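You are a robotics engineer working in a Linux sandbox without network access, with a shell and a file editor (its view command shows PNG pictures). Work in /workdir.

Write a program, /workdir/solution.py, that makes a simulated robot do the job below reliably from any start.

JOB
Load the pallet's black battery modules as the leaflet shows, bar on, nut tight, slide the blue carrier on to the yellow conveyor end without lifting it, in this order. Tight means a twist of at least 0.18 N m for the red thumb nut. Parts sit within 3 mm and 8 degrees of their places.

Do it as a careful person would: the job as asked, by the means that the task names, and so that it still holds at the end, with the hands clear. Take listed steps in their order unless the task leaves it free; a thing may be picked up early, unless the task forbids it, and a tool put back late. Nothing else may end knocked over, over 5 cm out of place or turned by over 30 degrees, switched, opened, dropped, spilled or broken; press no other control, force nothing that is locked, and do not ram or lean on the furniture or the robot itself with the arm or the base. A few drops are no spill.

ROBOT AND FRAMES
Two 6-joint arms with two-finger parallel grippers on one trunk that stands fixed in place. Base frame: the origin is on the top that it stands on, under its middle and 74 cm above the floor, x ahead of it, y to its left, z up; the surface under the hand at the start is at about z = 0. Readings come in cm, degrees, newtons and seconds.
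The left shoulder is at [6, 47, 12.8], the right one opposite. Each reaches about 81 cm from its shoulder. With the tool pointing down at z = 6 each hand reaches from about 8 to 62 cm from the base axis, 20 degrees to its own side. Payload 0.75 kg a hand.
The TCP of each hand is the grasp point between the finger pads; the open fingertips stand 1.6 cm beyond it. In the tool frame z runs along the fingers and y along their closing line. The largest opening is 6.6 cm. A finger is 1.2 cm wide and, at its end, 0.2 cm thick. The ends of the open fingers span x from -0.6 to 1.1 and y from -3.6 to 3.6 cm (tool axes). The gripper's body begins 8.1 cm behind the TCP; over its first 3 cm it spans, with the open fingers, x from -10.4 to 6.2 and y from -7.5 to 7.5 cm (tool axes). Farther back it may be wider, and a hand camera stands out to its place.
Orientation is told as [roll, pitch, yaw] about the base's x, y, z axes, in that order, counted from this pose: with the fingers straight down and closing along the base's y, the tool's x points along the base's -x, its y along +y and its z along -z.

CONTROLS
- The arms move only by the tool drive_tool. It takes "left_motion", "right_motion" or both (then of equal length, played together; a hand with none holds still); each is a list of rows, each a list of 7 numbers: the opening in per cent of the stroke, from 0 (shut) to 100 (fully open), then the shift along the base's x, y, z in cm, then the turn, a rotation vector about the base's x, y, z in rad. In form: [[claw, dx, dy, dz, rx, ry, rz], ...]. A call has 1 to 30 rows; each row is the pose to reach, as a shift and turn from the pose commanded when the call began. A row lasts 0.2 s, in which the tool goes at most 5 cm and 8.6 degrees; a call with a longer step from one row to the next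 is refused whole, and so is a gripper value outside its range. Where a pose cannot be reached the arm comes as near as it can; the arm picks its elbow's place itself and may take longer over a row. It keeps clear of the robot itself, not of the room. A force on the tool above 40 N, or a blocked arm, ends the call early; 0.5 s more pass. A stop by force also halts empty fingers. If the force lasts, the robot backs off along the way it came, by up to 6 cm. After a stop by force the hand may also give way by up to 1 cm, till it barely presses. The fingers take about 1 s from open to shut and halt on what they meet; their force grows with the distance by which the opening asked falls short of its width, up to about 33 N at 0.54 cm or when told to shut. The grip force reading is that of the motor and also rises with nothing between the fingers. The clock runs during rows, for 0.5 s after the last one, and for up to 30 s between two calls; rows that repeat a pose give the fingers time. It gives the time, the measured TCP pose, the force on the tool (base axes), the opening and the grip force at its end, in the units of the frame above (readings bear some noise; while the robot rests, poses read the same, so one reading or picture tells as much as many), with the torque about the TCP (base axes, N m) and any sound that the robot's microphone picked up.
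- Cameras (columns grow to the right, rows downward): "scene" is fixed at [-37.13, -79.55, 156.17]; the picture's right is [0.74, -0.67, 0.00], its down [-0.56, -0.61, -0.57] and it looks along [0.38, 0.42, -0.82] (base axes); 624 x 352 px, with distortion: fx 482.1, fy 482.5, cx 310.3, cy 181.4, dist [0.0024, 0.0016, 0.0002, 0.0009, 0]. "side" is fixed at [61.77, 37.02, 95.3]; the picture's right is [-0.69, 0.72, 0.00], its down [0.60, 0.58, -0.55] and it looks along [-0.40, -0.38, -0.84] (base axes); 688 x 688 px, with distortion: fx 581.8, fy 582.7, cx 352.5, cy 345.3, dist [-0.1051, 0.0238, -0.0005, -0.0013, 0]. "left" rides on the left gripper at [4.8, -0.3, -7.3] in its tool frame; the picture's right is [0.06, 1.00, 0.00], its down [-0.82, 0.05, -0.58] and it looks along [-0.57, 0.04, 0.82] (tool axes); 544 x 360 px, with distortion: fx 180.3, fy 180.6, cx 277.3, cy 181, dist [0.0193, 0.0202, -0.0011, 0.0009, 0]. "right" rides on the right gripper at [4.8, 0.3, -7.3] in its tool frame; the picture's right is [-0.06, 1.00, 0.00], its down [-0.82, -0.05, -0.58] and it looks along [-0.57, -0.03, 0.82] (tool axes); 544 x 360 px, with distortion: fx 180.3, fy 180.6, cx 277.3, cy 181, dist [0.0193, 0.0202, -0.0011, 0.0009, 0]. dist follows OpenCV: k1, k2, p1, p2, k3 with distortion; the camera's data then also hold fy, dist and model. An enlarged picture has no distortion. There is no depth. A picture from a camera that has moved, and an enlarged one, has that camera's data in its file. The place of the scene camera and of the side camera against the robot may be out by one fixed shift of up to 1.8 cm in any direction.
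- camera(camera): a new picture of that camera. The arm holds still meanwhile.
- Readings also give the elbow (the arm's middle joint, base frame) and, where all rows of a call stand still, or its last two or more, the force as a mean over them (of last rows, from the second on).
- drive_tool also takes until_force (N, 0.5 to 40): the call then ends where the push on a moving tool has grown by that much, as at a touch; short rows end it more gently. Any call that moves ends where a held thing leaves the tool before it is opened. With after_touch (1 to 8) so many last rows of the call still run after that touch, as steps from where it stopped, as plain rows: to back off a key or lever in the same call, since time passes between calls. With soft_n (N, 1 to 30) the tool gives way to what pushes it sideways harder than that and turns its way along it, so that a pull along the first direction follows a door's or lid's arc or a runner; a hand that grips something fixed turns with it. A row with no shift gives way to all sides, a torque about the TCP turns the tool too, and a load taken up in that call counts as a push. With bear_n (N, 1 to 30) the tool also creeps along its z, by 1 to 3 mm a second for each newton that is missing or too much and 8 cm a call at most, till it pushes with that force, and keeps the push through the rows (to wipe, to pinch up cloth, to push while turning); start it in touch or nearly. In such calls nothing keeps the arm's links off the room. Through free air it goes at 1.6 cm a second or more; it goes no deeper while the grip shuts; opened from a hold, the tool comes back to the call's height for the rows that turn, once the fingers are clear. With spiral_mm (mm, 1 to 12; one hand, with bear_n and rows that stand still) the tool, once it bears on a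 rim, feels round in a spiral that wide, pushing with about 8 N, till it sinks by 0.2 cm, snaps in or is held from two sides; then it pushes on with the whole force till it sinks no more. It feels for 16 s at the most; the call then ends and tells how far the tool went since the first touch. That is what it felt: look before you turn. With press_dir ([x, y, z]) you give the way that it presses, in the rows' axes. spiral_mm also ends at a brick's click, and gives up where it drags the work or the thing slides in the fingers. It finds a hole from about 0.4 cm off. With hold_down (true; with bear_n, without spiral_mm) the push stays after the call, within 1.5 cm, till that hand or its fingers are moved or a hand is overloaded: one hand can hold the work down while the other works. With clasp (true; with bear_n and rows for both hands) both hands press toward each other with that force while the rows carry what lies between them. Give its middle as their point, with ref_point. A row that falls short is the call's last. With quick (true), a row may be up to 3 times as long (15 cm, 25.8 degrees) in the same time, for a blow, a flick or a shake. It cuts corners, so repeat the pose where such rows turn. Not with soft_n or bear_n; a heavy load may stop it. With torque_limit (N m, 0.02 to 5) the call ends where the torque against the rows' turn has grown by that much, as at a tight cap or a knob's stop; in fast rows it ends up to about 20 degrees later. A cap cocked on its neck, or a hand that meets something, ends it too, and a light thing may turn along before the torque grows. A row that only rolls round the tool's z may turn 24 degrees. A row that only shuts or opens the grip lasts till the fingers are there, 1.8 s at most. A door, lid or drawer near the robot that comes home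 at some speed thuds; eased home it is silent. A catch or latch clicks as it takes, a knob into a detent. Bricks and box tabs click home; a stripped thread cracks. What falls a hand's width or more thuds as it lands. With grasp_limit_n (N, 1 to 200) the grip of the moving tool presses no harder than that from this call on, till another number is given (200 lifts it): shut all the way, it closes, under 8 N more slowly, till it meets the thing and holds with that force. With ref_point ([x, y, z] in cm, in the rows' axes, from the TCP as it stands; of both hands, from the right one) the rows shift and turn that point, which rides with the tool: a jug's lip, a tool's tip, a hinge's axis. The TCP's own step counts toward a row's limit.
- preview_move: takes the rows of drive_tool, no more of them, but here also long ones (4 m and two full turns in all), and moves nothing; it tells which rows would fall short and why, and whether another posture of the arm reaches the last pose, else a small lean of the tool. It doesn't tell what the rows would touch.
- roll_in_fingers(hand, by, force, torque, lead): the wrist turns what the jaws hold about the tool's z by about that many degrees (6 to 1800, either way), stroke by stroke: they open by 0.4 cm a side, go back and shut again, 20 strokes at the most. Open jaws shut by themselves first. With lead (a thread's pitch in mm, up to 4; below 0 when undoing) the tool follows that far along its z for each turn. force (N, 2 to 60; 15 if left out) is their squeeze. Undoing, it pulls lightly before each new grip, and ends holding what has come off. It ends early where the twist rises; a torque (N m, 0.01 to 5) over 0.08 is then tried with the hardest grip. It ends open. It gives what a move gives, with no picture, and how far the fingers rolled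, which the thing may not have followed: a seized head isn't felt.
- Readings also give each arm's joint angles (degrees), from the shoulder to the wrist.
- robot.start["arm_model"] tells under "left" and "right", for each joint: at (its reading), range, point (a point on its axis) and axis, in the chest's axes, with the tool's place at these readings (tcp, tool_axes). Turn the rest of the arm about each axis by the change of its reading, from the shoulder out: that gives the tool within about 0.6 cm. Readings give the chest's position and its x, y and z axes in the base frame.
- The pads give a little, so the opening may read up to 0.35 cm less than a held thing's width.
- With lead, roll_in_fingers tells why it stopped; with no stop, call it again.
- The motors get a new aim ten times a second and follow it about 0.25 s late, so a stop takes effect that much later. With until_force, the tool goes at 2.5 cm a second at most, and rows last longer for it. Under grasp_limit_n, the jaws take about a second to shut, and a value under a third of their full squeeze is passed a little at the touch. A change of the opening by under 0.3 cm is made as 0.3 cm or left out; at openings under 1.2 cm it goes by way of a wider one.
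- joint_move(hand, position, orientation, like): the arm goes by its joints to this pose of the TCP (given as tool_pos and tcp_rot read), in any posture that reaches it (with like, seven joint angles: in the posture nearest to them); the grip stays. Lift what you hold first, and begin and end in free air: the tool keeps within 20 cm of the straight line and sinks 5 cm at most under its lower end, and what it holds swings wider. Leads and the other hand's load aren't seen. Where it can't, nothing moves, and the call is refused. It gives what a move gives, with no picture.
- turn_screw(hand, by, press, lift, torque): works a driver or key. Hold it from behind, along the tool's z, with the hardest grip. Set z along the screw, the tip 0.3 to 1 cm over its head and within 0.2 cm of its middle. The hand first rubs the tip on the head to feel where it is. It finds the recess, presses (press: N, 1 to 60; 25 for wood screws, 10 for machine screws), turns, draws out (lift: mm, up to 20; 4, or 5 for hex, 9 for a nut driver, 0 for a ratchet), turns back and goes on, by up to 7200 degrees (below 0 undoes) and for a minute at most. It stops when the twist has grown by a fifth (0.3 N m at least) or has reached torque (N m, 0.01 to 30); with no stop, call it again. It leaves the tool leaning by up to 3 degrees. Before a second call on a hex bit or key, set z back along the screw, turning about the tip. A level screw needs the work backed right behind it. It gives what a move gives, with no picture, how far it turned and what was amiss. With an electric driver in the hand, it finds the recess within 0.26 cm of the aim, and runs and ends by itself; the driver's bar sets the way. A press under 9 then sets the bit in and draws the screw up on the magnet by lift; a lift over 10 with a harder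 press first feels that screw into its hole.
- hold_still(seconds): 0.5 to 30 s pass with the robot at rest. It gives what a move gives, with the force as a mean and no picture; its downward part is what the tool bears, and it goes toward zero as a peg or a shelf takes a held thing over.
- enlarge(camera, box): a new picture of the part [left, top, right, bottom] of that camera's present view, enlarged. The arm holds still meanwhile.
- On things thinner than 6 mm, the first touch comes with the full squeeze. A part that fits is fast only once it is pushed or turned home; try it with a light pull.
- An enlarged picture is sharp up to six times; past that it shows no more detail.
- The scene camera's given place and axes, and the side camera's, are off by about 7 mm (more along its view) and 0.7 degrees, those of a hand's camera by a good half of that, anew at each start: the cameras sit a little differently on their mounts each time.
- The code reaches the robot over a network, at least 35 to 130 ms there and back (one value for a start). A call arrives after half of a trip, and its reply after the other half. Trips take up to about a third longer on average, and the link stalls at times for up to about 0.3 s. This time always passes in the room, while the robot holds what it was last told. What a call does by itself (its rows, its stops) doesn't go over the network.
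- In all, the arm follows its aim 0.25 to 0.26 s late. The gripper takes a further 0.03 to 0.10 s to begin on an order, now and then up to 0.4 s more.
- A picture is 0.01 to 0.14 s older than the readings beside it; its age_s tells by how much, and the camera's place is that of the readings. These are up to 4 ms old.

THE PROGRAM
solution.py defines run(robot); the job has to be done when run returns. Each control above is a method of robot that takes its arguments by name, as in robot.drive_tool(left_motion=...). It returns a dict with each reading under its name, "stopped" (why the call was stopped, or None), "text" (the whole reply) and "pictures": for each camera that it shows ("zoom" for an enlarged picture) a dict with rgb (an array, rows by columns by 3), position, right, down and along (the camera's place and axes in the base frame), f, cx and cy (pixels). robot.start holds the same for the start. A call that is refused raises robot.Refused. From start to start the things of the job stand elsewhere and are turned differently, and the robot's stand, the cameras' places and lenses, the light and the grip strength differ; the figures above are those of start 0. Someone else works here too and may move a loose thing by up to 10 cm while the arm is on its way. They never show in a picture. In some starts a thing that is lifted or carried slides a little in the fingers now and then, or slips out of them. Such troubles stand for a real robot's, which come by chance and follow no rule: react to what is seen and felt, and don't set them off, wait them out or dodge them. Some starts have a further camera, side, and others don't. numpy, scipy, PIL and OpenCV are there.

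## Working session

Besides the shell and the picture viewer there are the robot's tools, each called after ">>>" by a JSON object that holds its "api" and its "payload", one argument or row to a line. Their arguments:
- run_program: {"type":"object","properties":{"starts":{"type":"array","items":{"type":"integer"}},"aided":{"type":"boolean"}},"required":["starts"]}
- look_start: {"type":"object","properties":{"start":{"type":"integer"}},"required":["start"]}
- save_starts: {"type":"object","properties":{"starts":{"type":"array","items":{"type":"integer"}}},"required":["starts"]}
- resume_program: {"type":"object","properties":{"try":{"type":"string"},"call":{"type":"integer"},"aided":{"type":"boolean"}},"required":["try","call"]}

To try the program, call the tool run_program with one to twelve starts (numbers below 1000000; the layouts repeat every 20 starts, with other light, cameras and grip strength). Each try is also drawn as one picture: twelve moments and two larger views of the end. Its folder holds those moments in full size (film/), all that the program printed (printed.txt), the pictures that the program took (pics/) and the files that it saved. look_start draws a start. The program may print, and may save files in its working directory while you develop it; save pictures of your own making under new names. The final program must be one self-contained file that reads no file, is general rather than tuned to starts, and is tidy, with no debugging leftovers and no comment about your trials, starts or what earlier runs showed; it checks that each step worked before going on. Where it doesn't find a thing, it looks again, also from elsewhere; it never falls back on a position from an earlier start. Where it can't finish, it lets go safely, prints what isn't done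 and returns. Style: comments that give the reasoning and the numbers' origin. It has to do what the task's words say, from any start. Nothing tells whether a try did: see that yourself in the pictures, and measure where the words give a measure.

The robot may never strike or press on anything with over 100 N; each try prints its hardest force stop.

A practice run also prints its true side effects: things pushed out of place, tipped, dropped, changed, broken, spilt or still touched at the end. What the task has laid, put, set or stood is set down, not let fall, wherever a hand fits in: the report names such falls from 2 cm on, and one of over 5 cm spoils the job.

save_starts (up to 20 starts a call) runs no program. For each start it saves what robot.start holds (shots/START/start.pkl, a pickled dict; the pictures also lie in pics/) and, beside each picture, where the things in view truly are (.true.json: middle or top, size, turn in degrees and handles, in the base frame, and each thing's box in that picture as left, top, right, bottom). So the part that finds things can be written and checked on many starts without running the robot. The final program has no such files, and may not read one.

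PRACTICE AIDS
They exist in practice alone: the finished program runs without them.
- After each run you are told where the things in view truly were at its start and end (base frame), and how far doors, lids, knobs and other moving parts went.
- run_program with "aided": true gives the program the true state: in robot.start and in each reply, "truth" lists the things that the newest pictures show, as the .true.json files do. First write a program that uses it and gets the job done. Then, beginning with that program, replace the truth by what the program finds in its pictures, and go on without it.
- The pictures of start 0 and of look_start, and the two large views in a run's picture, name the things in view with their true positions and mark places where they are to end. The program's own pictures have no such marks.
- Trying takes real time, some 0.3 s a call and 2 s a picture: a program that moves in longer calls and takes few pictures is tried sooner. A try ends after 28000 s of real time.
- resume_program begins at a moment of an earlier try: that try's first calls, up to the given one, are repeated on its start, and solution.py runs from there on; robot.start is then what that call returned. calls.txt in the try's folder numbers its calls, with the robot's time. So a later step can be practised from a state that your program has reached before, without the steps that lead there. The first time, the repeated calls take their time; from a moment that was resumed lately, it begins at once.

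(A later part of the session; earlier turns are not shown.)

```bash
cd /workdir; wc src/*.py; cat src/f_handler.py
```

```text
  134   809  5321 src/a_base.py
  262  1822 12813 src/b_vision.py
  307  1997 16122 src/c_arm.py
  234  1665 11969 src/d_parts.py
  211  1481 11770 src/e_cell.py
  289  1708 14447 src/f_handler.py
  244  1398 12431 src/g_job.py
 1681 10880 84873 total
# ---------------------------------------------------------------------------------------------
# Finding, taking and carrying a part

class Handler(Cell):
    HOVER = 1.5             # a carried part waits this far above its place for the last look

    def note(self, part, view, middle, reach):
        """Bring the list of loose parts up to date with what a view shows round a pose.

        A module's lip looks like the lid of a nearer one, so on a line of sight the lowest counts.
        """
        seen, eye = [], view.pose[:3, 3]
        seats = [self.seat(pocket) for pocket in self.loaded]
        taken = {self.module: seats,
                 self.fallen: [raised(top, -MODULE_H / 2) for top in seats + self.module.loose],
                 self.nut: [], self.bar: []}[part]
        for top in sorted(part.tops):
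            plane = frame(place=(*middle[:2, 3], top))
            for pose in part.spot(view, plane, reach, part.STANDING, part.turns, top=12):
                sight = unit(pose[:3, 3] - eye)
                # Only the carrier bears a thing above the tray; a nut on the stud isn't loose.
                borne = top <= TRAY_TOP or 1 < apart(pose, self.carrier) < PLATE[1]
                if borne and all(norm(np.cross(sight, other[:3, 3] - eye)) > MODULE_R for other in seen + taken):
                    seen.append(part.standing(view, pose))
        if part is self.module:
            part.loose = seen + [old for old in part.loose if all(apart(old, new) > 4 for new in seen)]
        elif seen:
            part.loose = seen if part is self.fallen else seen[:1]
        return seen

    def hints(self, part):
        """Poses where a whole picture suggests such a part."""
        if part is self.module:
            yield from self.patches(self.left, (35, 0, 70), is_brown, 5, 80)
        elif part is self.nut:
            yield from self.patches(self.right, (15, 50, -15), is_red, part.tops[0], 2.5)
        else:
            plane = frame(place=(35, -20, part.tops[0]))
            for view in self.overviews(self.right, (30, 60, 0)):
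                yield from scan(view, plane, part.sketch(), 32, 4, part.turns, top=2)

    def missing(self, part):
        return (len(POCKETS) - len(self.loaded) if part is self.module else 1) - len(part.loose)

    def look_for(self, part, place, steps):
        """Look down at a place, and at these steps from it, until no part is missing."""
        reach = 9 if part in (self.bar, self.nut) else 16
        for step in steps:
            if self.missing(part) <= 0:
                break
            middle = frame(place[:3, :3], (*at(place, (*step, 0))[:2], part.tops[0]))
            self.note(part, self.look_down(self.nearer(middle)[0], middle, min(reach, 15)), middle, reach)

    def survey(self, part):
        for place in list(part.lost):
            self.search(part, place)
        for place in () if part.loose else self.hints(part):
            self.look_for(part, place, [(0, 0), (-5, 0), (5, 0)] if part is self.module else [(0, 0)])
            if part.loose:
                return
            if part is self.module:
                self.search(part, place)
        if not part.loose:
            raise Trouble(f"no {part.name} is to be seen")

    def search(self, part, place):
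        """Look round the place where a part went missing: it may have been moved, or have fallen."""
        ring = [(0, 0), (-11, 0), (11, 0), (0, -15), (0, 15)]
        place = frame(place=place[:3, 3])
        self.look_for(part, place, ring)
        for _ in range(5 if part is self.module else 0):
            self.fallen.loose = []
            if self.missing(part) > 0:
                self.look_for(self.fallen, place, ring)
            lying = next(filter(self.stand_up, self.fallen.loose), None)
            if lying is None:
                break
            self.look_for(part, lying, ring[:1])
        # One that can't be got at now may lie free once its neighbours are loaded.
        others = [old for old in part.lost if apart(old, place) > 5]
        part.lost = others + [place] if self.missing(part) > 0 else []

    def toward_lid(self, lying):
        """A fallen module's pose with y toward its lid, from a look at each end; None if in doubt."""
        ends, warmth = [lying, lying @ frame(about_z(180))], []
        for end in ends:
            beyond = end @ frame(place=(0, -16, 0))
            warmth.append(self.fallen.brass(self.look_down(self.nearer(beyond)[0], beyond, 21), end))
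        # Both ends mirror the ground, but the foot always looks warmer by 0.17 or more.
        return ends[np.argmax(warmth)] if np.ptp(warmth) > 0.1 else None

    def stand_up(self, lying):
        """Tip a fallen module on to its foot, or roll it to where that can be done; else False.

        In a pinch of 5 N it turns between the pads, so the hand can stay upright.
        """
        part, lying = self.fallen, self.toward_lid(lying)
        if lying is None:
            return False
        for arm, lean, yaw in product(self.nearer(lying), (0, 12, -12), (90, -90)):
            axes = tool_axes(yaw, lean)
            if all(map(arm.reaches, part.arc(lying, axes, 1.5, 0))):
                break
        else:
            return False
        view, pillars = self.look_down(arm, lying, 12), self.pillars(lying)
        for pose in part.spot(view, lying, 1.5, part.STANDING)[:1]:
            lying = part.standing(view, pose)
        pillars = np.vstack([pillars, *pallet_edge(view, lying)])
        for side, drag, pinch in product((0, -1, 1), (0, 2.5, 5), (1.5, 3)):
            arc = part.arc(lying @ frame(place=(3 * side, 0, 0)), axes, pinch, drag)
            way = part.sweep(lying, axes, side) if side else arc
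            if (clearance(arc[-1][None, :3, 3] * [1, 1, 0], pillars) > MODULE_R + 0.7
                    and all(self.room(part, pose, pillars) > -0.2 for pose in arc + way)):
                break
        else:
            return False
        arm.opening = part.opening
        self.go(arm, raised(way[0], 4))
        arm.move(way[0], speed=0.5, until_force=15)
        arm.settle(way[0], within=0.2)
        if not side:
            arm.grip(part.width - SQUEEZE, force=5)
        if side or arm.holds(part.width):
            arm.move(*way[1:], speed=1.2, pressing=True)
            arm.move(arm.pose, pressing=True)
        arm.grip(part.opening)
        arm.move(raised(arm.pose, 5), speed=2)
        return True

    def carry_height(self, part, source, target):
        """Height for a part's top at which it clears all that stands near its way."""
        way = np.linspace(source[:2, 3], target[:2, 3], 60)
        tops = [top for x, y, radius, top in self.pillars(source)
                if norm(way - (x, y), axis=1).min() < radius + part.radius + 1.5]
        if part is not self.module:     # the fingers' tips hang nearly as low as these flat parts
            tops.append(RIM_Z + STUD_TOP)
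        return max(tops + [RIM_Z]) + 1.8 + part.height

    def room(self, part, tool, pillars):
        near = pillars[norm(pillars[:, :2] - tool[:2, 3], axis=1) < 20]
        return clearance(at(tool, gripper_points(part.opening)), near) if len(near) else 9.0

    def plan(self, arm, part, source, target):
        """The grip with most room at both ends and the target's turn for it; None if out of reach."""
        pillars, height = self.pillars(source), self.carry_height(part, source, target)
        options = []
        for cost, grip in part.grips(source):
            for turned in (target @ frame(about_z(turn)) for turn in part.symmetry):
                ends = [source @ grip, turned @ grip]
                highs = [raised(end, height - pose[2, 3]) for end, pose in zip(ends, (source, turned))]
                if all(arm.may_reach(pose) for pose in ends + highs):
                    room = min(self.room(part, end, pillars) for end in ends)
                    twist = sum(abs(heading(end) + 40 * arm.sign) for end in ends)
                    strain = max(max(map(arm.stretch, highs)) - 58, 0)      # leave reach for corrections
                    if room > 0.2:
                        options.append((cost + 3 * max(0.9 - room, 0) + 0.002 * twist + 0.4 * strain,
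                                        grip, turned, ends + highs))
        for _, grip, turned, poses in sorted(options, key=lambda option: option[0]):
            if all(map(arm.reaches, poses)):
                return grip, turned
        return None

    def bench_place(self, part):
        """A free spot that both arms reach, between the mast and the conveyor."""
        x = min((MAST_R + self.carrier[0, 3] - RAIL_X) / 2 + 2, 15)
        spots = [frame(place=(x, y, part.height)) for y in (-3, -5, -1, -7, 1, 3)]
        others = self.module.loose + self.fallen.loose
        return max(spots, key=lambda spot: min([apart(spot, other) for other in others] + [13]))

    def take(self, arm, part, source, grip):
        """Look at a part from just above, and grasp it; False if it stands otherwise than planned."""
        depth = -at(grip, (0, 0, TIP_Z))[2]
        arm.opening = part.opening
        self.go(arm, raised(source @ grip, depth + 2.2))
        view = arm.look(at(source, circle(UP * 0, 8 if part is self.module else 4, 12, 1)[:, :3]), margin=0)
        seen = self.note(part, view, source, 11 if part is self.module else 3)
        part.loose = [other for other in part.loose if other is not source]
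        seen = [pose for pose in seen if norm(gap(source, pose)[:3]) < 1.2]
        if not seen:
            if self.missing(part) > 0:
                raise Mishap("it is no longer where it was")
            return False
        found = min((seen[0] @ frame(about_z(turn)) for turn in part.symmetry),
                    key=lambda pose: norm(gap(source, pose)[3:]))
        if part is self.nut:
            found = frame(source[:3, :3], found[:3, 3])
        tool = found @ grip
        if norm(gap(source, found)[3:]) > np.radians(8) or self.room(part, tool, self.pillars(found)) < 0.1:
            return False
        part.loose = [other for other in part.loose if other is not seen[0]]
        arm.move(raised(tool, depth + 0.7), tool, speed=2.5)
        arm.settle(tool, within=0.2 if part is self.module else 0.1)
        in_hand = inv(arm.pose) @ found
        arm.grip(part.width - SQUEEZE)
        if not arm.holds(part.width):
            raise Mishap("the fingers missed it")
        arm.held, arm.in_hand, part.source = part, in_hand, found
        return True

    def see_held(self, arm, points=np.zeros((0, 3))):
        """A picture of the held part and of these points; brings arm.in_hand up to date.

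        Between two pads a part slides along them, or swings about their closing line.
        """
        part, expected = arm.held, arm.pose @ arm.in_hand
        view = arm.look(np.vstack([at(expected, part.span()), points]), widest=part.widest)
        for swing in (0, 15, -15):
            guess = arm.pose @ frame(rot([0, np.radians(swing), 0])) @ arm.in_hand
            seen = part.spot(view, guess, 2, part.HELD, part.held_turns, np.linspace(0.8, 1.1, 7))
            if seen:
                arm.in_hand = inv(arm.pose) @ seen[0]
                break
        return view

    def carry(self, arm, goal):
        """Carry the held part over everything in between to above a pose, and look at it there."""
        source = arm.pose @ arm.in_hand
        height = self.carry_height(arm.held, source, goal)
        above = arm.holding(raised(goal, height - goal[2, 3]))
        self.go(arm, above, above[2, 3])
        self.see_held(arm)

    def let_go(self, arm):
        """Ease the push first, or the hand would spring on when the fingers open."""
        part = arm.held
        arm.move(arm.pose, pressing=True)
        arm.grip(part.opening)
        arm.move(raised(arm.pose, part.depths[0] + 1.5), speed=2.5)

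    def set_down(self, arm, spot):
        """Stand the held part on the bench."""
        part = arm.held
        self.carry(arm, spot)
        arm.move(arm.holding(raised(spot, self.HOVER)))
        arm.press(arm.holding(spot), 5)
        spot = levelled(arm.pose @ arm.in_hand)
        self.let_go(arm)
        part.loose.append(spot)

    def put_aside(self, arm):
        """Free a hand: a module is stood on the bench, turned as it is; the others go back."""
        part, turn = arm.held, levelled(arm.pose @ arm.in_hand)[:3, :3]
        self.set_down(arm, frame(turn, self.bench_place(part)[:3, 3]) if part is self.module else part.source)

    def recover(self, arm, part):
        """After a mishap, free the hand and see how things stand."""
        if arm.held:
            self.put_aside(arm)
            self.find_again()
        else:
            arm.grip(part.opening)
            self.search(part, arm.pose)

    def choose(self, part, target):
        """The next move as (arm, source, goal, plan): to the target if an arm can, else to the bench.

        One that stands on the bench goes first, so that the bench is free again.
        """
        near, far = self.nearer(target)
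        bench = self.bench_place(part)
        for source in sorted(part.loose, key=lambda pose: (pose[2, 3] > part.height + 2, apart(pose, target))):
            for arm, goal in (near, target), (far, target), (far, bench), (near, bench):
                if plan := self.plan(arm, part, source, goal):
                    return arm, source, goal, plan
        raise Trouble(f"a {part.name} stands where no hand can take it")

    def fetch(self, part, on_carrier, fit):
        """Bring a part to its place on the carrier and have fit(arm, place) put it in."""
        arm, troubled = self.left, False
        for _ in range(12):
            try:
                if troubled:
                    self.recover(arm, part)
                    troubled = False
                if not part.loose:
                    self.survey(part)
                target = self.carrier @ frame(place=on_carrier)
                arm, source, goal, (grip, turned) = self.choose(part, target)
                if self.take(arm, part, source, grip):
                    if goal is target:
                        return fit(arm, turned)
                    self.set_down(arm, turned)
            except Mishap as mishap:
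                print(f"The {part.name}: {mishap}.")
                troubled = True
        raise Trouble(f"the {part.name} couldn't be brought to its place")
```

```bash
cd /workdir; wc -l runs/029_start117/log.txt; cat runs/029_start117/log.txt | cut -c1-200 | grep -v "move [lr]" | tail -75; cat runs/029_start117/log.txt | cut -c1-200 | tail -40
```

```text
330 runs/029_start117/log.txt
        [13.83 10.48 12.59] h144.0 t0.0
[132] grip l 3.7 -> 4.5 f27.0
[134] see_held module 59/0.91 58/0.89 11/0.16 58/0.89 58/0.89 [14.83 -3.1  17.24] h-0.2 t0.7 inhand [ 0.34  0.1  -1.06] d[-0.01  0.03 -0.03] [ 0.4 -0.1 -0. ] 
[138] grip l 5.5 -> 5.5 f0.2
[142] note module 72/1.00 72/1.00 12/0.75 10/0.59 26/0.36 36/0.50 31/0.43 10/0.31
        [14.62 -3.26  8.67] h179.0 t0.0
[145] note module 34/0.47 30/0.42 19/0.26 21/0.50 15/0.37 21/0.29 26/0.36 17/0.61
        [25.95 29.04 12.82] h-26.0 t0.0
        [24.96 22.33 12.83] h23.0 t0.0
[147] grip l 3.7 -> 4.5 f26.1
[149] see_held module 62/0.94 61/0.92 9/0.16 63/0.95 61/0.92 [15.03  2.89 17.21] h-0.1 t0.4 inhand [ 0.31  0.07 -0.99] d[-0.06  0.14  0.05] [-0.3  0.1 -0. ] 
[153] grip l 5.5 -> 5.5 f0.1
[157] note module 72/1.00 72/1.00 71/0.99 72/1.00 18/0.53 14/0.41 19/0.44 14/0.33
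        [14.53  2.71  8.69] h-0.0 t0.0
        [14.64 -3.28  8.65] h179.0 t0.0
[159] grip r 3.7 -> 4.5 f33.1
[161] see_held module 62/0.93 58/0.87 22/0.31 62/0.91 65/0.97 [ 36.66 -11.52  19.03] h0.5 t0.1 inhand [ 0.23 -0.04 -1.08] d[-0.1  -0.16 -0.07] [ 0.  -0.2 -0. ] 
[163] see_held module 64/1.00 64/1.00 19/0.41 19/0.41 64/1.00 64/1.00 [ 36.67 -11.53  17.09] h1.1 t0.3 inhand [ 0.24 -0.04 -1.07] d[ 0.01 -0.    0.  ] [ 0.  -0.2  0. ] 
[163] see_carrier 305/0.93 306/0.94 [ 32.66 -14.73   7.06] h0.8 t0.2
[168] see_held module 66/0.99 66/0.99 22/0.31 66/0.99 66/0.99 [ 36.61 -11.31  14.08] h0.8 t0.2 inhand [ 0.22 -0.03 -1.07] d[-0.02  0.    0.  ] [0.1 0.1 0. ] 
[170] grip r 5.5 -> 5.49 f0.1
[174] note module 36/0.50 26/0.36 21/0.29 14/0.31 38/0.53 29/0.40 26/0.36 22/0.31
        [14.95 17.18 12.71] h-26.0 t0.0
[176] grip l 3.7 -> 4.46 f33.0
[178] see_held module 70/0.97 70/0.97 7/0.15 50/0.69 48/0.67 [36.66 -4.65 17.43] h0.8 t0.1 inhand [-0.48  0.08 -0.89] d[-0.08  0.27 -0.02] [-0.1 -0.   0. ] 
[180] see_held module 70/0.97 69/0.96 23/0.40 70/0.97 69/0.96 [36.56 -4.79 17.18] h0.9 t0.2 inhand [-0.47  0.08 -0.88] d[ 0.01 -0.01  0.01] [-0.  -0.1  0. ] 
[180] see_carrier 317/0.87 317/0.87 55/0.15 [ 32.71 -14.72   7.13] h0.8 t0.1
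[184] see_held module 71/0.99 71/0.99 19/0.26 70/0.97 70/0.97 [36.59 -4.88 14.15] h0.7 t0.4 inhand [-0.5   0.09 -0.88] d[-0.03  0.01  0.  ] [ 0.1  0.9 -0. ] 
[186] grip l 5.5 -> 5.46 f0.1
[189] note module 46/0.64 44/0.61 24/0.33 36/0.50 28/0.39 18/0.25 33/0.46 26/0.36
        [17.1  30.51 12.76] h5.0 t0.0
        [15.96 23.82 12.73] h-4.0 t0.0
[191] grip l 3.7 -> 4.5 f27.4
[193] see_held module 62/0.95 61/0.92 18/0.32 22/0.33 [15.23  3.06 17.14] h-0.0 t0.4 inhand [ 0.34  0.09 -1.07] d[-0.03  0.25  0.04] [-0.2 -0.1 -0. ] 
[197] grip l 5.5 -> 5.5 f0.2
[201] note module 72/1.00 72/1.00 72/1.00 72/1.00 18/0.51 13/0.38 19/0.44 15/0.35
        [14.6   2.7   8.66] h-1.0 t0.0
        [14.65 -3.28  8.61] h-180.0 t0.0
[203] grip r 3.7 -> 4.5 f26.0
[205] see_held module 67/1.00 67/1.00 12/0.23 67/1.00 67/1.00 [ 28.77 -24.49  18.9 ] h1.7 t0.1 inhand [ 0.38 -0.04 -0.93] d[-0.08 -0.01 -0.02] [ 0.1 -0.1 -1. ] 
[207] see_held module 65/1.00 64/0.98 15/0.21 65/1.00 64/0.98 [ 28.88 -24.77  17.14] h1.1 t0.2 inhand [ 0.39 -0.05 -0.93] d[ 0.01 -0.   -0.  ] [ 0.   0.2 -0. ] 
[207] see_carrier 95/0.95 95/0.95 26/0.26 [ 32.66 -14.92   7.05] h0.9 t0.0
[211] see_held module 66/1.00 65/0.98 17/0.26 66/1.00 65/0.98 [ 28.74 -24.66  14.06] h0.7 t0.2 inhand [ 0.36 -0.04 -0.93] d[-0.03  0.01  0.  ] [ 0.   0.5 -0. ] 
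[213] grip r 5.5 -> 5.5 f0.1
[217] note module 35/0.49 29/0.40 34/0.47 28/0.39 26/0.36 22/0.31 25/0.35 20/0.28
        [26.01 29.01 12.86] h-25.0 t0.0
        [17.13 30.35 12.81] h5.0 t0.0
[219] grip l 3.7 -> 4.51 f27.1
[221] see_held module 66/0.96 65/0.94 14/0.26 51/0.74 47/0.68 [15.    3.02 17.19] h-0.9 t0.5 inhand [ 0.26  0.07 -1.  ] d[0.01 0.11 0.06] [-0.   0.2  1. ] 
[225] grip l 5.5 -> 5.5 f0.1
[229] note module 72/1.00 72/1.00 72/1.00 72/1.00 22/0.65 17/0.50 20/0.49 16/0.39
        [14.71  2.79  8.68] h-0.0 t0.0
        [14.63 -3.28  8.64] h180.0 t0.0
[231] grip r 3.7 -> 4.51 f26.2
[233] see_held module 65/0.98 65/0.98 19/0.39 60/0.92 65/0.98 [ 28.74 -18.32  18.85] h0.7 t0.4 inhand [ 0.38 -0.04 -1.06] d[-0.09 -0.08 -0.03] [ 0.1 -0.   0. ] 
[235] see_held module 63/1.00 62/0.98 22/0.34 63/1.00 62/0.98 [ 28.71 -18.29  17.27] h1.8 t1.1 inhand [ 0.43 -0.06 -1.1 ] d[ 0.04 -0.02 -0.04] [-0.9  0.1 -1. ] 
[235] see_carrier 173/0.86 173/0.86 32/0.17 [ 32.68 -14.66   7.07] h0.8 t0.1
[238] see_held module 65/0.98 65/0.98 20/0.28 65/0.98 65/0.98 [ 28.75 -17.9   14.08] h0.2 t0.6 inhand [ 0.36 -0.05 -1.07] d[-0.07  0.02  0.03] [0.8 0.8 1. ] 
[240] grip r 5.5 -> 5.5 f0.0
[244] note module 25/0.35 34/0.47 31/0.43 20/0.28 25/0.35 18/0.25 22/0.31 21/0.29
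        [17.15 30.53 12.81] h5.0 t0.0
[246] grip l 3.7 -> 4.5 f32.7
[248] see_held module 70/0.99 70/0.99 8/0.14 60/0.85 69/0.97 [14.98  2.92 17.2 ] h0.2 t0.1 inhand [ 0.18  0.07 -1.07] d[-0.06  0.16  0.04] [ 0.2 -0.1  0. ] 
[252] grip l 5.5 -> 5.5 f0.1
[256] note module 72/1.00 72/1.00 38/1.00 37/1.00 18/0.69 12/0.48 8/0.40 10/0.25
        [14.63  2.67  8.73] h1.0 t0.0
[259] grip r 3.7 -> 4.51 f27.1
[261] see_held module 68/0.96 68/0.96 15/0.31 68/0.96 68/0.96 [ 28.43 -11.34  18.64] h-0.2 t0.3 inhand [ 0.14 -0.02 -1.18] d[-0.14  0.04 -0.01] [ 0.2 -0.   1. ] 
[263] see_held module 64/0.98 62/0.95 19/0.39 64/0.98 62/0.95 [ 28.61 -11.45  17.33] h0.9 t0.3 inhand [ 0.15 -0.02 -1.18] d[ 0.01 -0.01 -0.01] [0.2 0.2 0. ] 
[263] see_carrier 116/0.89 116/0.89 18/0.15 [ 32.62 -14.67   7.05] h0.8 t0.1
[267] see_held module 69/0.96 69/0.96 12/0.27 69/0.96 69/0.96 [ 28.52 -11.49  14.08] h0.5 t0.5 inhand [ 0.12 -0.02 -1.18] d[-0.03  0.01  0.  ] [-0.3  0.3 -0. ] 
[269] grip r 5.5 -> 5.5 f0.0
[270] PRINT Stopped: a module stands where no hand can take it. Not done: loading the modules, putting the bar on, tightening the nut, sliding the carrier.
[271] grip l 6.4 -> 6.4 f0.0
[272] grip r 6.4 -> 6.42 f0.0
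[238] see_held module 65/0.98 65/0.98 20/0.28 65/0.98 65/0.98 [ 28.75 -17.9   14.08] h0.2 t0.6 inhand [ 0.36 -0.05 -1.07] d[-0.07  0.02  0.03] [0.8 0.8 1. ] 
[239] move r t=390 to [ 29.   -17.64  13.01] h42.4 t0.9 err [ 0.1   0.02 -0.01] 0.1deg F[0.7 0.1 9.4] w4.51
[240] grip r 5.5 -> 5.5 f0.0
[241] move r t=393 to [ 29.07 -17.63  16.88] h42.5 t1.0 err [-0.04 -0.01 -0.16] 0.2deg F[-0.8  0.8 -2.9] w5.5
[242] move r t=396 to [ 24.98 -41.    27.  ] h-0.0 t0.0 err [-0.23  0.07  0.02] 0.5deg F[2.  1.  1.8] w5.5
[243] move l t=399 to [17.35 30.14 16.51] h-43.0 t0.0 err [ 0.01  0.02 -0.21] 0.7deg F[1.3 0.8 1.4] w5.5
[244] note module 25/0.35 34/0.47 31/0.43 20/0.28 25/0.35 18/0.25 22/0.31 21/0.29
        [17.15 30.53 12.81] h5.0 t0.0
[245] move l t=401 to [17.37 30.33 11.81] h-43.0 t0.0 err [ 0.01  0.09 -0.11] 0.6deg F[ 0.  -0.6  2.3] w5.5
[246] grip l 3.7 -> 4.5 f32.7
[247] move l t=406 to [15.21  2.87 16.34] h-47.8 t0.6 err [-0.1  -0.08 -0.29] 0.4deg F[-0.8  5.7 -2.5] w4.5
[248] see_held module 70/0.99 70/0.99 8/0.14 60/0.85 69/0.97 [14.98  2.92 17.2 ] h0.2 t0.1 inhand [ 0.18  0.07 -1.07] d[-0.06  0.16  0.04] [ 0.2 -0.1  0. ] 
[249] move l t=407 to [15.06  2.81  9.03] h-47.8 t0.4 err [ 0.1   0.04 -0.15] 0.4deg F[ 0.3 -1.1  1. ] w4.5
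[250] move l t=409 to [15.06  2.81  7.18] h-47.8 t0.4 err [0.02 0.01 0.23] 0.3deg F[-0.4  0.6 11.9] w4.5
[251] move l t=410 to [15.08  2.82  7.41] h-47.5 t0.3 err [-0. -0.  0.] 0.1deg F[-1.2  1.1  8.1] w4.5
[252] grip l 5.5 -> 5.5 f0.1
[253] move l t=414 to [15.11  2.78 11.41] h-47.5 t0.3 err [-0.09  0.07 -0.34] 0.4deg F[-0.4 -0.2 -2.6] w5.5
[254] move l t=418 to [24.98 41.   27.  ] h-0.0 t0.0 err [-0.22  0.1   0.15] 0.6deg F[ 0.4 -0.4 -2.6] w5.5
[255] move r t=422 to [15.02  3.31 12.18] h90.3 t0.0 err [-0.06  0.01 -0.41] 0.3deg F[0.3 1.4 1.8] w5.5
[256] note module 72/1.00 72/1.00 38/1.00 37/1.00 18/0.69 12/0.48 8/0.40 10/0.25
        [14.63  2.67  8.73] h1.0 t0.0
[257] move r t=424 to [14.62  2.97  7.73] h91.0 t0.0 err [0.19 0.07 0.03] 0.5deg F[0.1 0.  1.5] w5.5
[258] move r t=426 to [14.62  2.97  7.73] h91.0 t0.0 err [-0.06 -0.02 -0.17] 0.5deg F[1.5 7.1 0.2] w5.5
[259] grip r 3.7 -> 4.51 f27.1
[260] move r t=430 to [ 28.57 -11.14  17.87] h90.7 t0.4 err [-0.07  0.04 -0.41] 0.4deg F[ 3.3  6.  -0.4] w4.51
[261] see_held module 68/0.96 68/0.96 15/0.31 68/0.96 68/0.96 [ 28.43 -11.34  18.64] h-0.2 t0.3 inhand [ 0.14 -0.02 -1.18] d[-0.14  0.04 -0.01] [ 0.2 -0.   1. ] 
[262] move r t=431 to [ 28.6  -11.28  15.97] h91.7 t0.6 err [0.05 0.08 0.17] 0.4deg F[-0.1  0.6  0.5] w4.51
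[263] see_held module 64/0.98 62/0.95 19/0.39 64/0.98 62/0.95 [ 28.61 -11.45  17.33] h0.9 t0.3 inhand [ 0.15 -0.02 -1.18] d[ 0.01 -0.01 -0.01] [0.2 0.2 0. ] 
[263] see_carrier 116/0.89 116/0.89 18/0.15 [ 32.62 -14.67   7.05] h0.8 t0.1
[264] move r t=432 to [ 28.53 -11.28  15.07] h91.6 t0.6 err [0.15 0.08 0.  ] 0.4deg F[0.4 1.9 0.7] w4.51
[265] move r t=433 to [ 28.53 -11.28  15.07] h91.6 t0.6 err [ 0.    0.06 -0.1 ] 0.3deg F[ 2.3  3.4 -1.5] w4.51
[266] move r t=435 to [ 28.53 -11.28  12.55] h91.6 t0.6 err [0.06 0.06 0.34] 0.4deg F[ 0.2  2.1 14.9] w4.51
[267] see_held module 69/0.96 69/0.96 12/0.27 69/0.96 69/0.96 [ 28.52 -11.49  14.08] h0.5 t0.5 inhand [ 0.12 -0.02 -1.18] d[-0.03  0.01  0.  ] [-0.3  0.3 -0. ] 
[268] move r t=436 to [ 28.48 -11.36  12.91] h91.4 t0.9 err [ 0.12  0.13 -0.01] 0.2deg F[ 1.3  1.4 10.5] w4.51
[269] grip r 5.5 -> 5.5 f0.0
[270] move r t=439 to [ 28.46 -11.38  16.61] h91.4 t0.9 err [ 0.02 -0.05 -0.38] 0.6deg F[-0.8  0.1 -2.4] w5.5
[270] PRINT Stopped: a module stands where no hand can take it. Not done: loading the modules, putting the bar on, tightening the nut, sliding the carrier.
[271] grip l 6.4 -> 6.4 f0.0
[272] grip r 6.4 -> 6.42 f0.0
[273] move r t=446 to [ 24.98 -41.    27.  ] h-0.0 t0.0 err [-0.12 -0.15  0.02] 0.3deg F[3.  1.1 1.3] w6.42
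```

```bash
cd /workdir; cat src/a_base.py src/d_parts.py
```

```text
"""Load the battery modules into the carrier, clamp them and send the carrier down the conveyor.

The fits are far tighter (0.5 to 0.8 mm a side) than the arms' readings are true (1 cm, 3
degrees). So each arm first calibrates itself on the carrier's pocket rims, and every grasp and
every insertion is aimed with an enlarged picture of the hand's camera, taken just before it.
Lengths are in cm, poses are 4 x 4 matrices in the base frame unless another frame is named.
"""
from functools import partial
from itertools import chain, product

import cv2
import numpy as np
from numpy.linalg import inv, norm
from scipy.optimize import least_squares
from scipy.spatial.transform import Rotation

# ---------------------------------------------------------------------------------------------
# The parts' own measures, triangulated from enlarged pictures. Where they stand is never assumed.

# Carrier frame: on the post's axis, level with the pocket rims, y along the conveyor.
RIM_Z = 7.05                        # height of the rims over the bench
RIM_IN, RIM_OUT = 2.563, 2.8        # radii of a rim's flat top; inside it lies a 2 mm lead-in
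POCKET_DEPTH = 1.57
# The leaflet's order: the far row (step 2), then the near row (step 3).
POCKETS = [(x, y) for x in (4.0, -4.0) for y in (-9.9, -3.3, 3.3, 9.9)]
PLATE = (7.5, 13.5)                 # half width and half length
STUD_TOP = 9.44
STUD_R, STUD_FLAT = 0.4, 0.3        # radii of the M8 stud and of its flat end, inside a 45 degree chamfer
POST_R = 0.85                       # round the corners of the 1.2 cm square post
RAIL_X, RAIL_Z = 8.0, 5.6           # the middle of the conveyor's rails, and their height
STOP_T, STOP_Z = 1.45, 6.8          # the yellow stop: from its back to a carrier that touches it; height
# Module frame: middle of its top, the lid's line along y, the label toward -x. The leaflet shows
# all lines along the bar, so a loaded module has the carrier's axes.
MODULE_R, MODULE_H = 2.3, 8.6
LID_R, LID_Z = 1.745, -0.2          # the lid lies sunk ...
LIP_R, LIP_Z = 1.84, -0.02          # ... inside this lip
SEAT_Z = MODULE_H - POCKET_DEPTH    # top of a seated module, in the carrier frame
TRAY_RIM = 6.0                      # height of the rim of the pallet's tray
TRAY_TOP = 12.6                     # top of a module that stands in the pallet's tray
# Bar frame: middle of its top face, y along it. Nut frame: middle of its top face.
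BAR_W, BAR_L, BAR_T, BAR_HOLE = 5.0, 24.4, 1.0, 1.3
NUT_R, NUT_H, BRASS_R, BORE_R = 1.5, 1.4, 0.727, 0.426
NUT_FREE = 0.65                     # so far the nut slips over the stud before its thread begins
CLAMPED_Z = SEAT_Z + BAR_T + NUT_H  # top of the tight nut, in the carrier frame
REST_Z = 5.0                        # the rest that holds the bar and the nut ready

# The gripper, in the tool frame.
STROKE = 6.6
TIP_X, TIP_Z = (-0.19, 0.8), 1.5    # the two corners of a fingertip, as the hand's camera sees them
PAD_X = 0.3                         # the middle of a pad
SQUEEZE = 0.9                       # asked this far under a thing's width, the grip is at its hardest
MAST_R = 5.0                        # the foot of the robot's own mast, at the origin
UP = np.array([0.0, 0.0, 1.0])
DOWN = np.diag([-1.0, 1.0, -1.0])   # the tool's axes with the fingers straight down


class Trouble(Exception):
    """The job can't go on."""


class Mishap(Exception):
    """A step went wrong: see how things stand, and try again."""


# ---------------------------------------------------------------------------------------------
# Poses

def rot(vector):
    return cv2.Rodrigues(np.asarray(vector, float))[0]


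def about_z(degrees):
    return rot(UP * np.radians(degrees))


def frame(axes=np.eye(3), place=(0, 0, 0)):
    pose = np.eye(4)
    pose[:3, :3], pose[:3, 3] = axes, place
    return pose


def at(pose, points):
    return np.asarray(points, float) @ pose[:3, :3].T + pose[:3, 3]


def gap(a, b):
    """Shift and rotation vector that lead from pose a to pose b."""
    turn = Rotation.from_matrix(b[:3, :3] @ a[:3, :3].T).as_rotvec()
    return np.concatenate([b[:3, 3] - a[:3, 3], turn])


def shifted(pose, step):
    return frame(rot(step[3:]) @ pose[:3, :3], pose[:3, 3] + step[:3])


def raised(pose, height):
    return frame(pose[:3, :3], pose[:3, 3] + UP * height)


def heading(pose):
    """Turn about the vertical in degrees, taken from y, which a lean of the tool leaves level."""
    return np.degrees(np.arctan2(-pose[0, 1], pose[1, 1]))


def levelled(pose):
    return frame(about_z(heading(pose)), pose[:3, 3])


def tilt(pose):
    return np.degrees(np.arccos(np.clip(abs(pose[2, 2]), 0, 1)))


def apart(a, b):
    """Level distance between two poses."""
    return norm(a[:2, 3] - b[:2, 3])


def tool_axes(yaw, lean=0.0):
    """Fingers down, turned by yaw, and leaning forward about their closing line for more reach."""
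    return about_z(yaw) @ rot([0, -np.radians(lean), 0]) @ DOWN


def unit(v):
    return v / np.maximum(norm(v, axis=-1, keepdims=True), 1e-9)


def spread(level, height, lean, yaw):
    """Covariance of a pose from its standard deviations in cm and degrees."""
    return np.diag(np.array([level, level, height, *np.radians([lean, lean, yaw])]) ** 2)


STILL = spread(0.01, 0.01, 0.01, 0.01)      # for a fit that only tests a pose


# ---------------------------------------------------------------------------------------------
# The three kinds of part: how each looks and how it may be held

class Part:
    STANDING = spread(0.5, 0.2, 0.5, 5)     # how well a pose is known before the fit
    HELD = spread(0.5, 0.7, 6, 8)           # a part may have slid in the fingers
    turns, symmetry = (0,), (0,)            # yaws that tell it apart, and yaws that don't
    held_turns = (0,)
    least = 0.55                            # share of its edges that has to be in sight ...
    sure = 0.7                              # ... and share of those that has to fit
    widest = 340                            # pixels of the hand's picture that are enlarged at most

    def __init__(self):
        self.opening = min(self.width + 0.9, STROKE)
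        self.loose = []                     # poses of those that stand about, not yet fitted
        self.lost = []                      # places where one went missing
        self.source = None                  # where the last one was taken from

    def spot(self, view, expected, reach, cov, turns=(0,), scales=(1,), top=2):
        """Poses of such parts within reach of the expected pose, the best first."""
        images, fits = self.images(view), []
        per_cm = np.clip(view.focus[0] / norm(view.eye(expected)), 4, min(24, 170 / reach))
        starts = scan(view, expected, self.sketch(), reach, per_cm, turns, scales, top, images)
        for start in starts + [expected] * (reach <= 2):
            fit = track(view, start, cov, self.edges(view, start), widths=(8, 5, 3), images=images)
            if fit.share > 0.4:
                edges = self.edges(view, fit.pose)
                fit = track(view, fit.pose, cov, edges, widths=(3, 2, 2), images=images)
                if fit.share > self.sure and fit.count > self.least * len(edges) and self.check(view, fit.pose):
                    fits.append(fit)
        return [self.turned(view, fit.pose) for fit in sorted(fits, key=lambda fit: -fit.count)]

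    def span(self):
        """Points that a picture of the held part has to take in."""
        return circle(UP * 0, self.radius + 0.6, 8, 1)[:, :3]

    def images(self, view):
        return [view.grey]

    def check(self, view, pose):
        return True

    def turned(self, view, pose):
        return pose

    def standing(self, view, pose):
        """The pose of a part that stands about; the fit's small tilt is only noise."""
        return levelled(pose)

    def grips(self, source):
        """(cost, the tool's pose in the part's frame), with the pads' middle on the part's axis."""
        for lean in self.leans:
            for yaw in self.yaws:
                axes = tool_axes(yaw, lean)
                for extra, depth in enumerate(self.depths):
                    depth = min(depth, source[2, 3] - 0.3)
                    yield 0.06 * lean + extra, frame(axes, -UP * depth - axes @ (self.pad, 0, TIP_Z))


class Module(Part):
    name = "module"
    width, height, radius, weight = 2 * MODULE_R, MODULE_H, MODULE_R, 2.8
    tops = (TRAY_TOP, MODULE_H, RIM_Z + SEAT_Z)
    sure = 0.83                             # a foot, or a lid taken at the wrong height, gets up to 0.8
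    # 2.5 cm deep, the fingers' wedge still fits between two modules of a row.
    leans, yaws, depths, pad = (0, 6, 12, 18), range(-180, 180, 6), (2.5,), PAD_X

    def images(self, view):
        """The lid is bluer than the glossy lip round it, and where it glares itself, brighter."""
        return [view.bluish, view.grey]

    def sketch(self):
        return circle(UP * LID_Z, LID_R - 0.02, 40, -1)

    def edges(self, view, pose):
        """The lid's outline; seen at a slant, the lip cuts off some of its near side."""
        edges = circle(UP * LID_Z, LID_R, 72, -1)
        sight = view.eye(pose) - edges[:, :3]
        slant = -(edges[:, 6:9] * sight).sum(1) / abs(sight[:, 2])
        edges[:, :3] += edges[:, 6:9] * np.clip(slant * (LIP_Z - LID_Z) - (LIP_R - LID_R), 0, 0.3)[:, None]
        return edges

    def check(self, view, pose):
        """A pocket far below has the size of a lid, but no black lip round it."""
        lip = at(pose, circle(UP * 0, 2.05, 24, 1)[:, :3])
        return is_blue(*sample(view.rgb, view.pix(lip)).T).mean() < 0.5

    def turned(self, view, pose):
        """The pose turned by less than a quarter turn, so that y runs along the lid's rib."""
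        angles = np.arange(-90, 90, 1.0)
        strip = np.stack(np.broadcast_arrays(np.linspace(-0.3, 0.3, 25)[:, None],
                                             np.linspace(-1.35, 1.35, 40), LID_Z + 0.04), axis=-1)
        pixels = view.pix(at(pose, np.array([strip @ about_z(angle).T for angle in angles])))
        # Averaged along the rib's own direction, its two edges stay sharpest.
        score = sum((np.diff(sample(image, pixels).mean(axis=2), axis=1) ** 2).sum(axis=1)
                    for image in self.images(view))
        score = cv2.GaussianBlur(np.tile(score, 3)[None], (0, 0), 1.5)[0, len(angles):-len(angles)]
        return pose @ frame(about_z(angles[np.argmax(score)]))

    def standing(self, view, pose):
        """The rib has two ends, which the label tells apart; else keep to what was known."""
        known = [old for old in self.loose if apart(old, pose) < 1.2]
        ends = [levelled(pose) @ frame(about_z(turn)) for turn in (0, 180)]
        return max(ends, key=lambda end: self.label_vote(view, end)
                   + 1.2 * np.sign(end[:3, 0] @ (known[0] if known else np.eye(4))[:3, 0]))

    def label_vote(self, view, pose):
        """Above 0 where the label is seen at its place, below 0 where that place is seen bare."""
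        angles = np.radians(np.arange(-40, 41, 8))
        out = np.c_[-np.cos(angles), np.sin(angles), 0 * angles]
        sight = view.eye(pose) - MODULE_R * out
        facing = (unit(sight * [1, 1, 0]) * out).sum(axis=1) > 0.3
        points = at(pose, MODULE_R * out[:, None] - UP * np.array([1.8, 3.9, 4.4, 4.9])[:, None])
        grey = sample(view.grey, view.pix(points))
        bright = np.median(grey[:, 1:], axis=1) > 1.6 * grey[:, 0]
        # Only from steeply above is it sure that no neighbour hides the label.
        steep = norm(sight[:, :2], axis=1) * 4.4 / (sight[:, 2] + 4.4) < 1.8
        return np.where(bright, 1, -1 * steep)[facing & view.shows(points).all(axis=1)].sum()


class Fallen(Part):
    """A module that lies on its side. Its frame: at its middle, z up, y along it toward the lid."""
    name = "fallen module"
    width, height, radius, weight = 2 * MODULE_R, MODULE_R, MODULE_H / 2, 2.8
    tops = (MODULE_R, TRAY_TOP - MODULE_H + MODULE_R)
    turns, sure = range(-90, 90, 6), 0.6    # its label and its shadow blur some of the outline
    STANDING = spread(0.5, 0.5, 0.5, 5)
    R, HALF = MODULE_R - 0.04, MODULE_H / 2 - 0.15      # as it shows, with its rounded edges

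    def images(self, view):
        """All that is brighter than a shadow is levelled, so that only black outlines are left."""
        return [np.minimum(view.grey, 0.8 * np.median(view.grey))]

    def sketch(self):
        return rectangle(self.R, self.HALF, 0, (10, 18), 1)

    def edges(self, view, pose):
        """Its outline: the lines where the sight grazes it, and the ends' edges between them."""
        eye = view.eye(pose)
        toward = unit(eye * [1, 0, 1])
        rise = self.R / norm(eye[[0, 2]])
        edges = []
        for side in (-1, 1):
            end = np.array([0, side * self.HALF, 0])
            out = rise * toward + side * np.sqrt(1 - rise ** 2) * np.cross(toward, (0, 1, 0))
            edges.append(line(self.R * out - 0.9 * end, self.R * out + 0.9 * end, 24, out))
            # Of an end that faces the camera, the lower half stands against the ground.
            half = toward * np.sign(self.HALF - side * eye[1])
            for angle in np.linspace(-1.1, 1.1, 14):
                out = rot((0, angle, 0)) @ half
                edges.append([[*(end + self.R * out), *np.cross(out, (0, 1, 0)), *unit(end)]])
        return np.vstack(edges)

    def check(self, view, pose):
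        """A shadow is no darker than its surroundings; and only the brown tray lies above the bench."""
        edges = self.edges(view, pose)
        inside, outside = (sample(view.rgb, view.pix(at(pose, edges[:, :3] + step * edges[:, 6:])))
                           for step in (-0.35, 0.8))
        in_tray = is_brown(*outside.T).mean() > 0.3
        return (1.3 * inside < outside).mean() > 0.65 and in_tray == (pose[2, 3] > np.mean(self.tops))

    def standing(self, view, pose):
        height = min(self.tops, key=lambda top: abs(top - pose[2, 3]))
        return raised(levelled(pose), height - pose[2, 3])

    def brass(self, view, pose):
        """How warm in colour the end toward -y looks; the foot has contact rings of brass."""
        pose = (self.spot(view, pose, 1.5, self.STANDING) + [pose])[0]
        rings = np.vstack([circle(UP * 0, radius, 24, 1) for radius in np.arange(0.2, 1.7, 0.2)])
        points = at(pose, rings[:, [0, 2, 1]] - (0, self.HALF, 0))
        red, _, blue = sample(view.rgb, view.pix(points)).T
        return np.median((red - blue) * view.shows(points)) / np.median(view.grey)

    def arc(self, pose, axes, pinch, drag):
        """The tool's poses that pinch it so far from its lid, drag it along, and tip it up.

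        They end 4 mm inside the true arc about the foot's edge, so that this edge stays down.
        """
        edge = np.array([0, -MODULE_H / 2, -MODULE_R])
        lever = np.array([0, MODULE_H - pinch, MODULE_R + 0.2])
        points = [edge + lever] + [
            edge + (0, drag, 0) + rot((part * np.pi / 2, 0, 0)) @ (lever - (0, 0.4 * part, 0))
            for part in np.linspace(0, 1, 7)]
        return [pose @ frame(axes, point - axes @ (PAD_X, 0, 0)) for point in points]

    def sweep(self, pose, axes, side):
        """The tool's poses that roll it 3 cm aside, with one fingertip just behind its top."""
        return [pose @ frame(axes, (side * aside, 0, TIP_Z + 1.5)) for aside in (0.9, 4.4)]


class Bar(Part):
    name = "bar"
    width, height, radius, weight = BAR_W, BAR_T, BAR_L / 2, 2.8
    tops = (REST_Z + BAR_T, BAR_T)
    turns, symmetry, least = range(-90, 90, 3), (0, 180), 0.22
    held_turns = range(-6, 7, 3)
    widest = 480                            # only its far end tells whether it has swung in the fingers
    # Held at its middle, where it balances and where the fingertips fit between the modules.
    leans, yaws, depths, pad = (0, 6, 12, 18), (-90, 90), (1.3, 0.85), PAD_X
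    HOLE = rectangle(BAR_HOLE / 2, BAR_HOLE / 2, 0, (12, 12), 1)

    def sketch(self):
        return np.vstack([rectangle(BAR_W / 2, BAR_L / 2, 0, (8, 24), -1), self.HOLE[::2]])

    def edges(self, view, pose):
        return np.vstack([rectangle(BAR_W / 2, BAR_L / 2, 0, (16, 50), -1), self.HOLE])

    def check(self, view, pose):
        """Only the hole tells where along the bar the picture is."""
        return track(view, pose, STILL, self.HOLE, widths=(2.5,)).count > 0.5 * len(self.HOLE)


class Nut(Part):
    name = "nut"
    width, height, radius, weight = 2 * NUT_R - 0.05, NUT_H, NUT_R, 0.2
    tops = (REST_Z + NUT_H, NUT_H, RIM_Z + SEAT_Z + BAR_T / 2 + NUT_H)
    symmetry = range(-180, 180, 60)
    # Held on the tool's own axis, about which the wrist will turn it, and clear of its underside.
    leans, yaws, depths, pad = (0,), range(-180, 180, 10), (NUT_H - 0.5,), 0.0

    def images(self, view):
        return [view.green]     # parts brass from red best

    def sketch(self):
        return np.vstack([circle(UP * 0, BRASS_R, 48, -1), circle(UP * 0, BORE_R, 24, 1)])

    def edges(self, view, pose):
        return self.sketch()

    def check(self, view, pose):
        ring = sample(view.rgb, view.pix(at(pose, circle(UP * 0, 1.05, 24, 1)[:, :3])))
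        return is_red(*ring.T).mean() > 0.5
```

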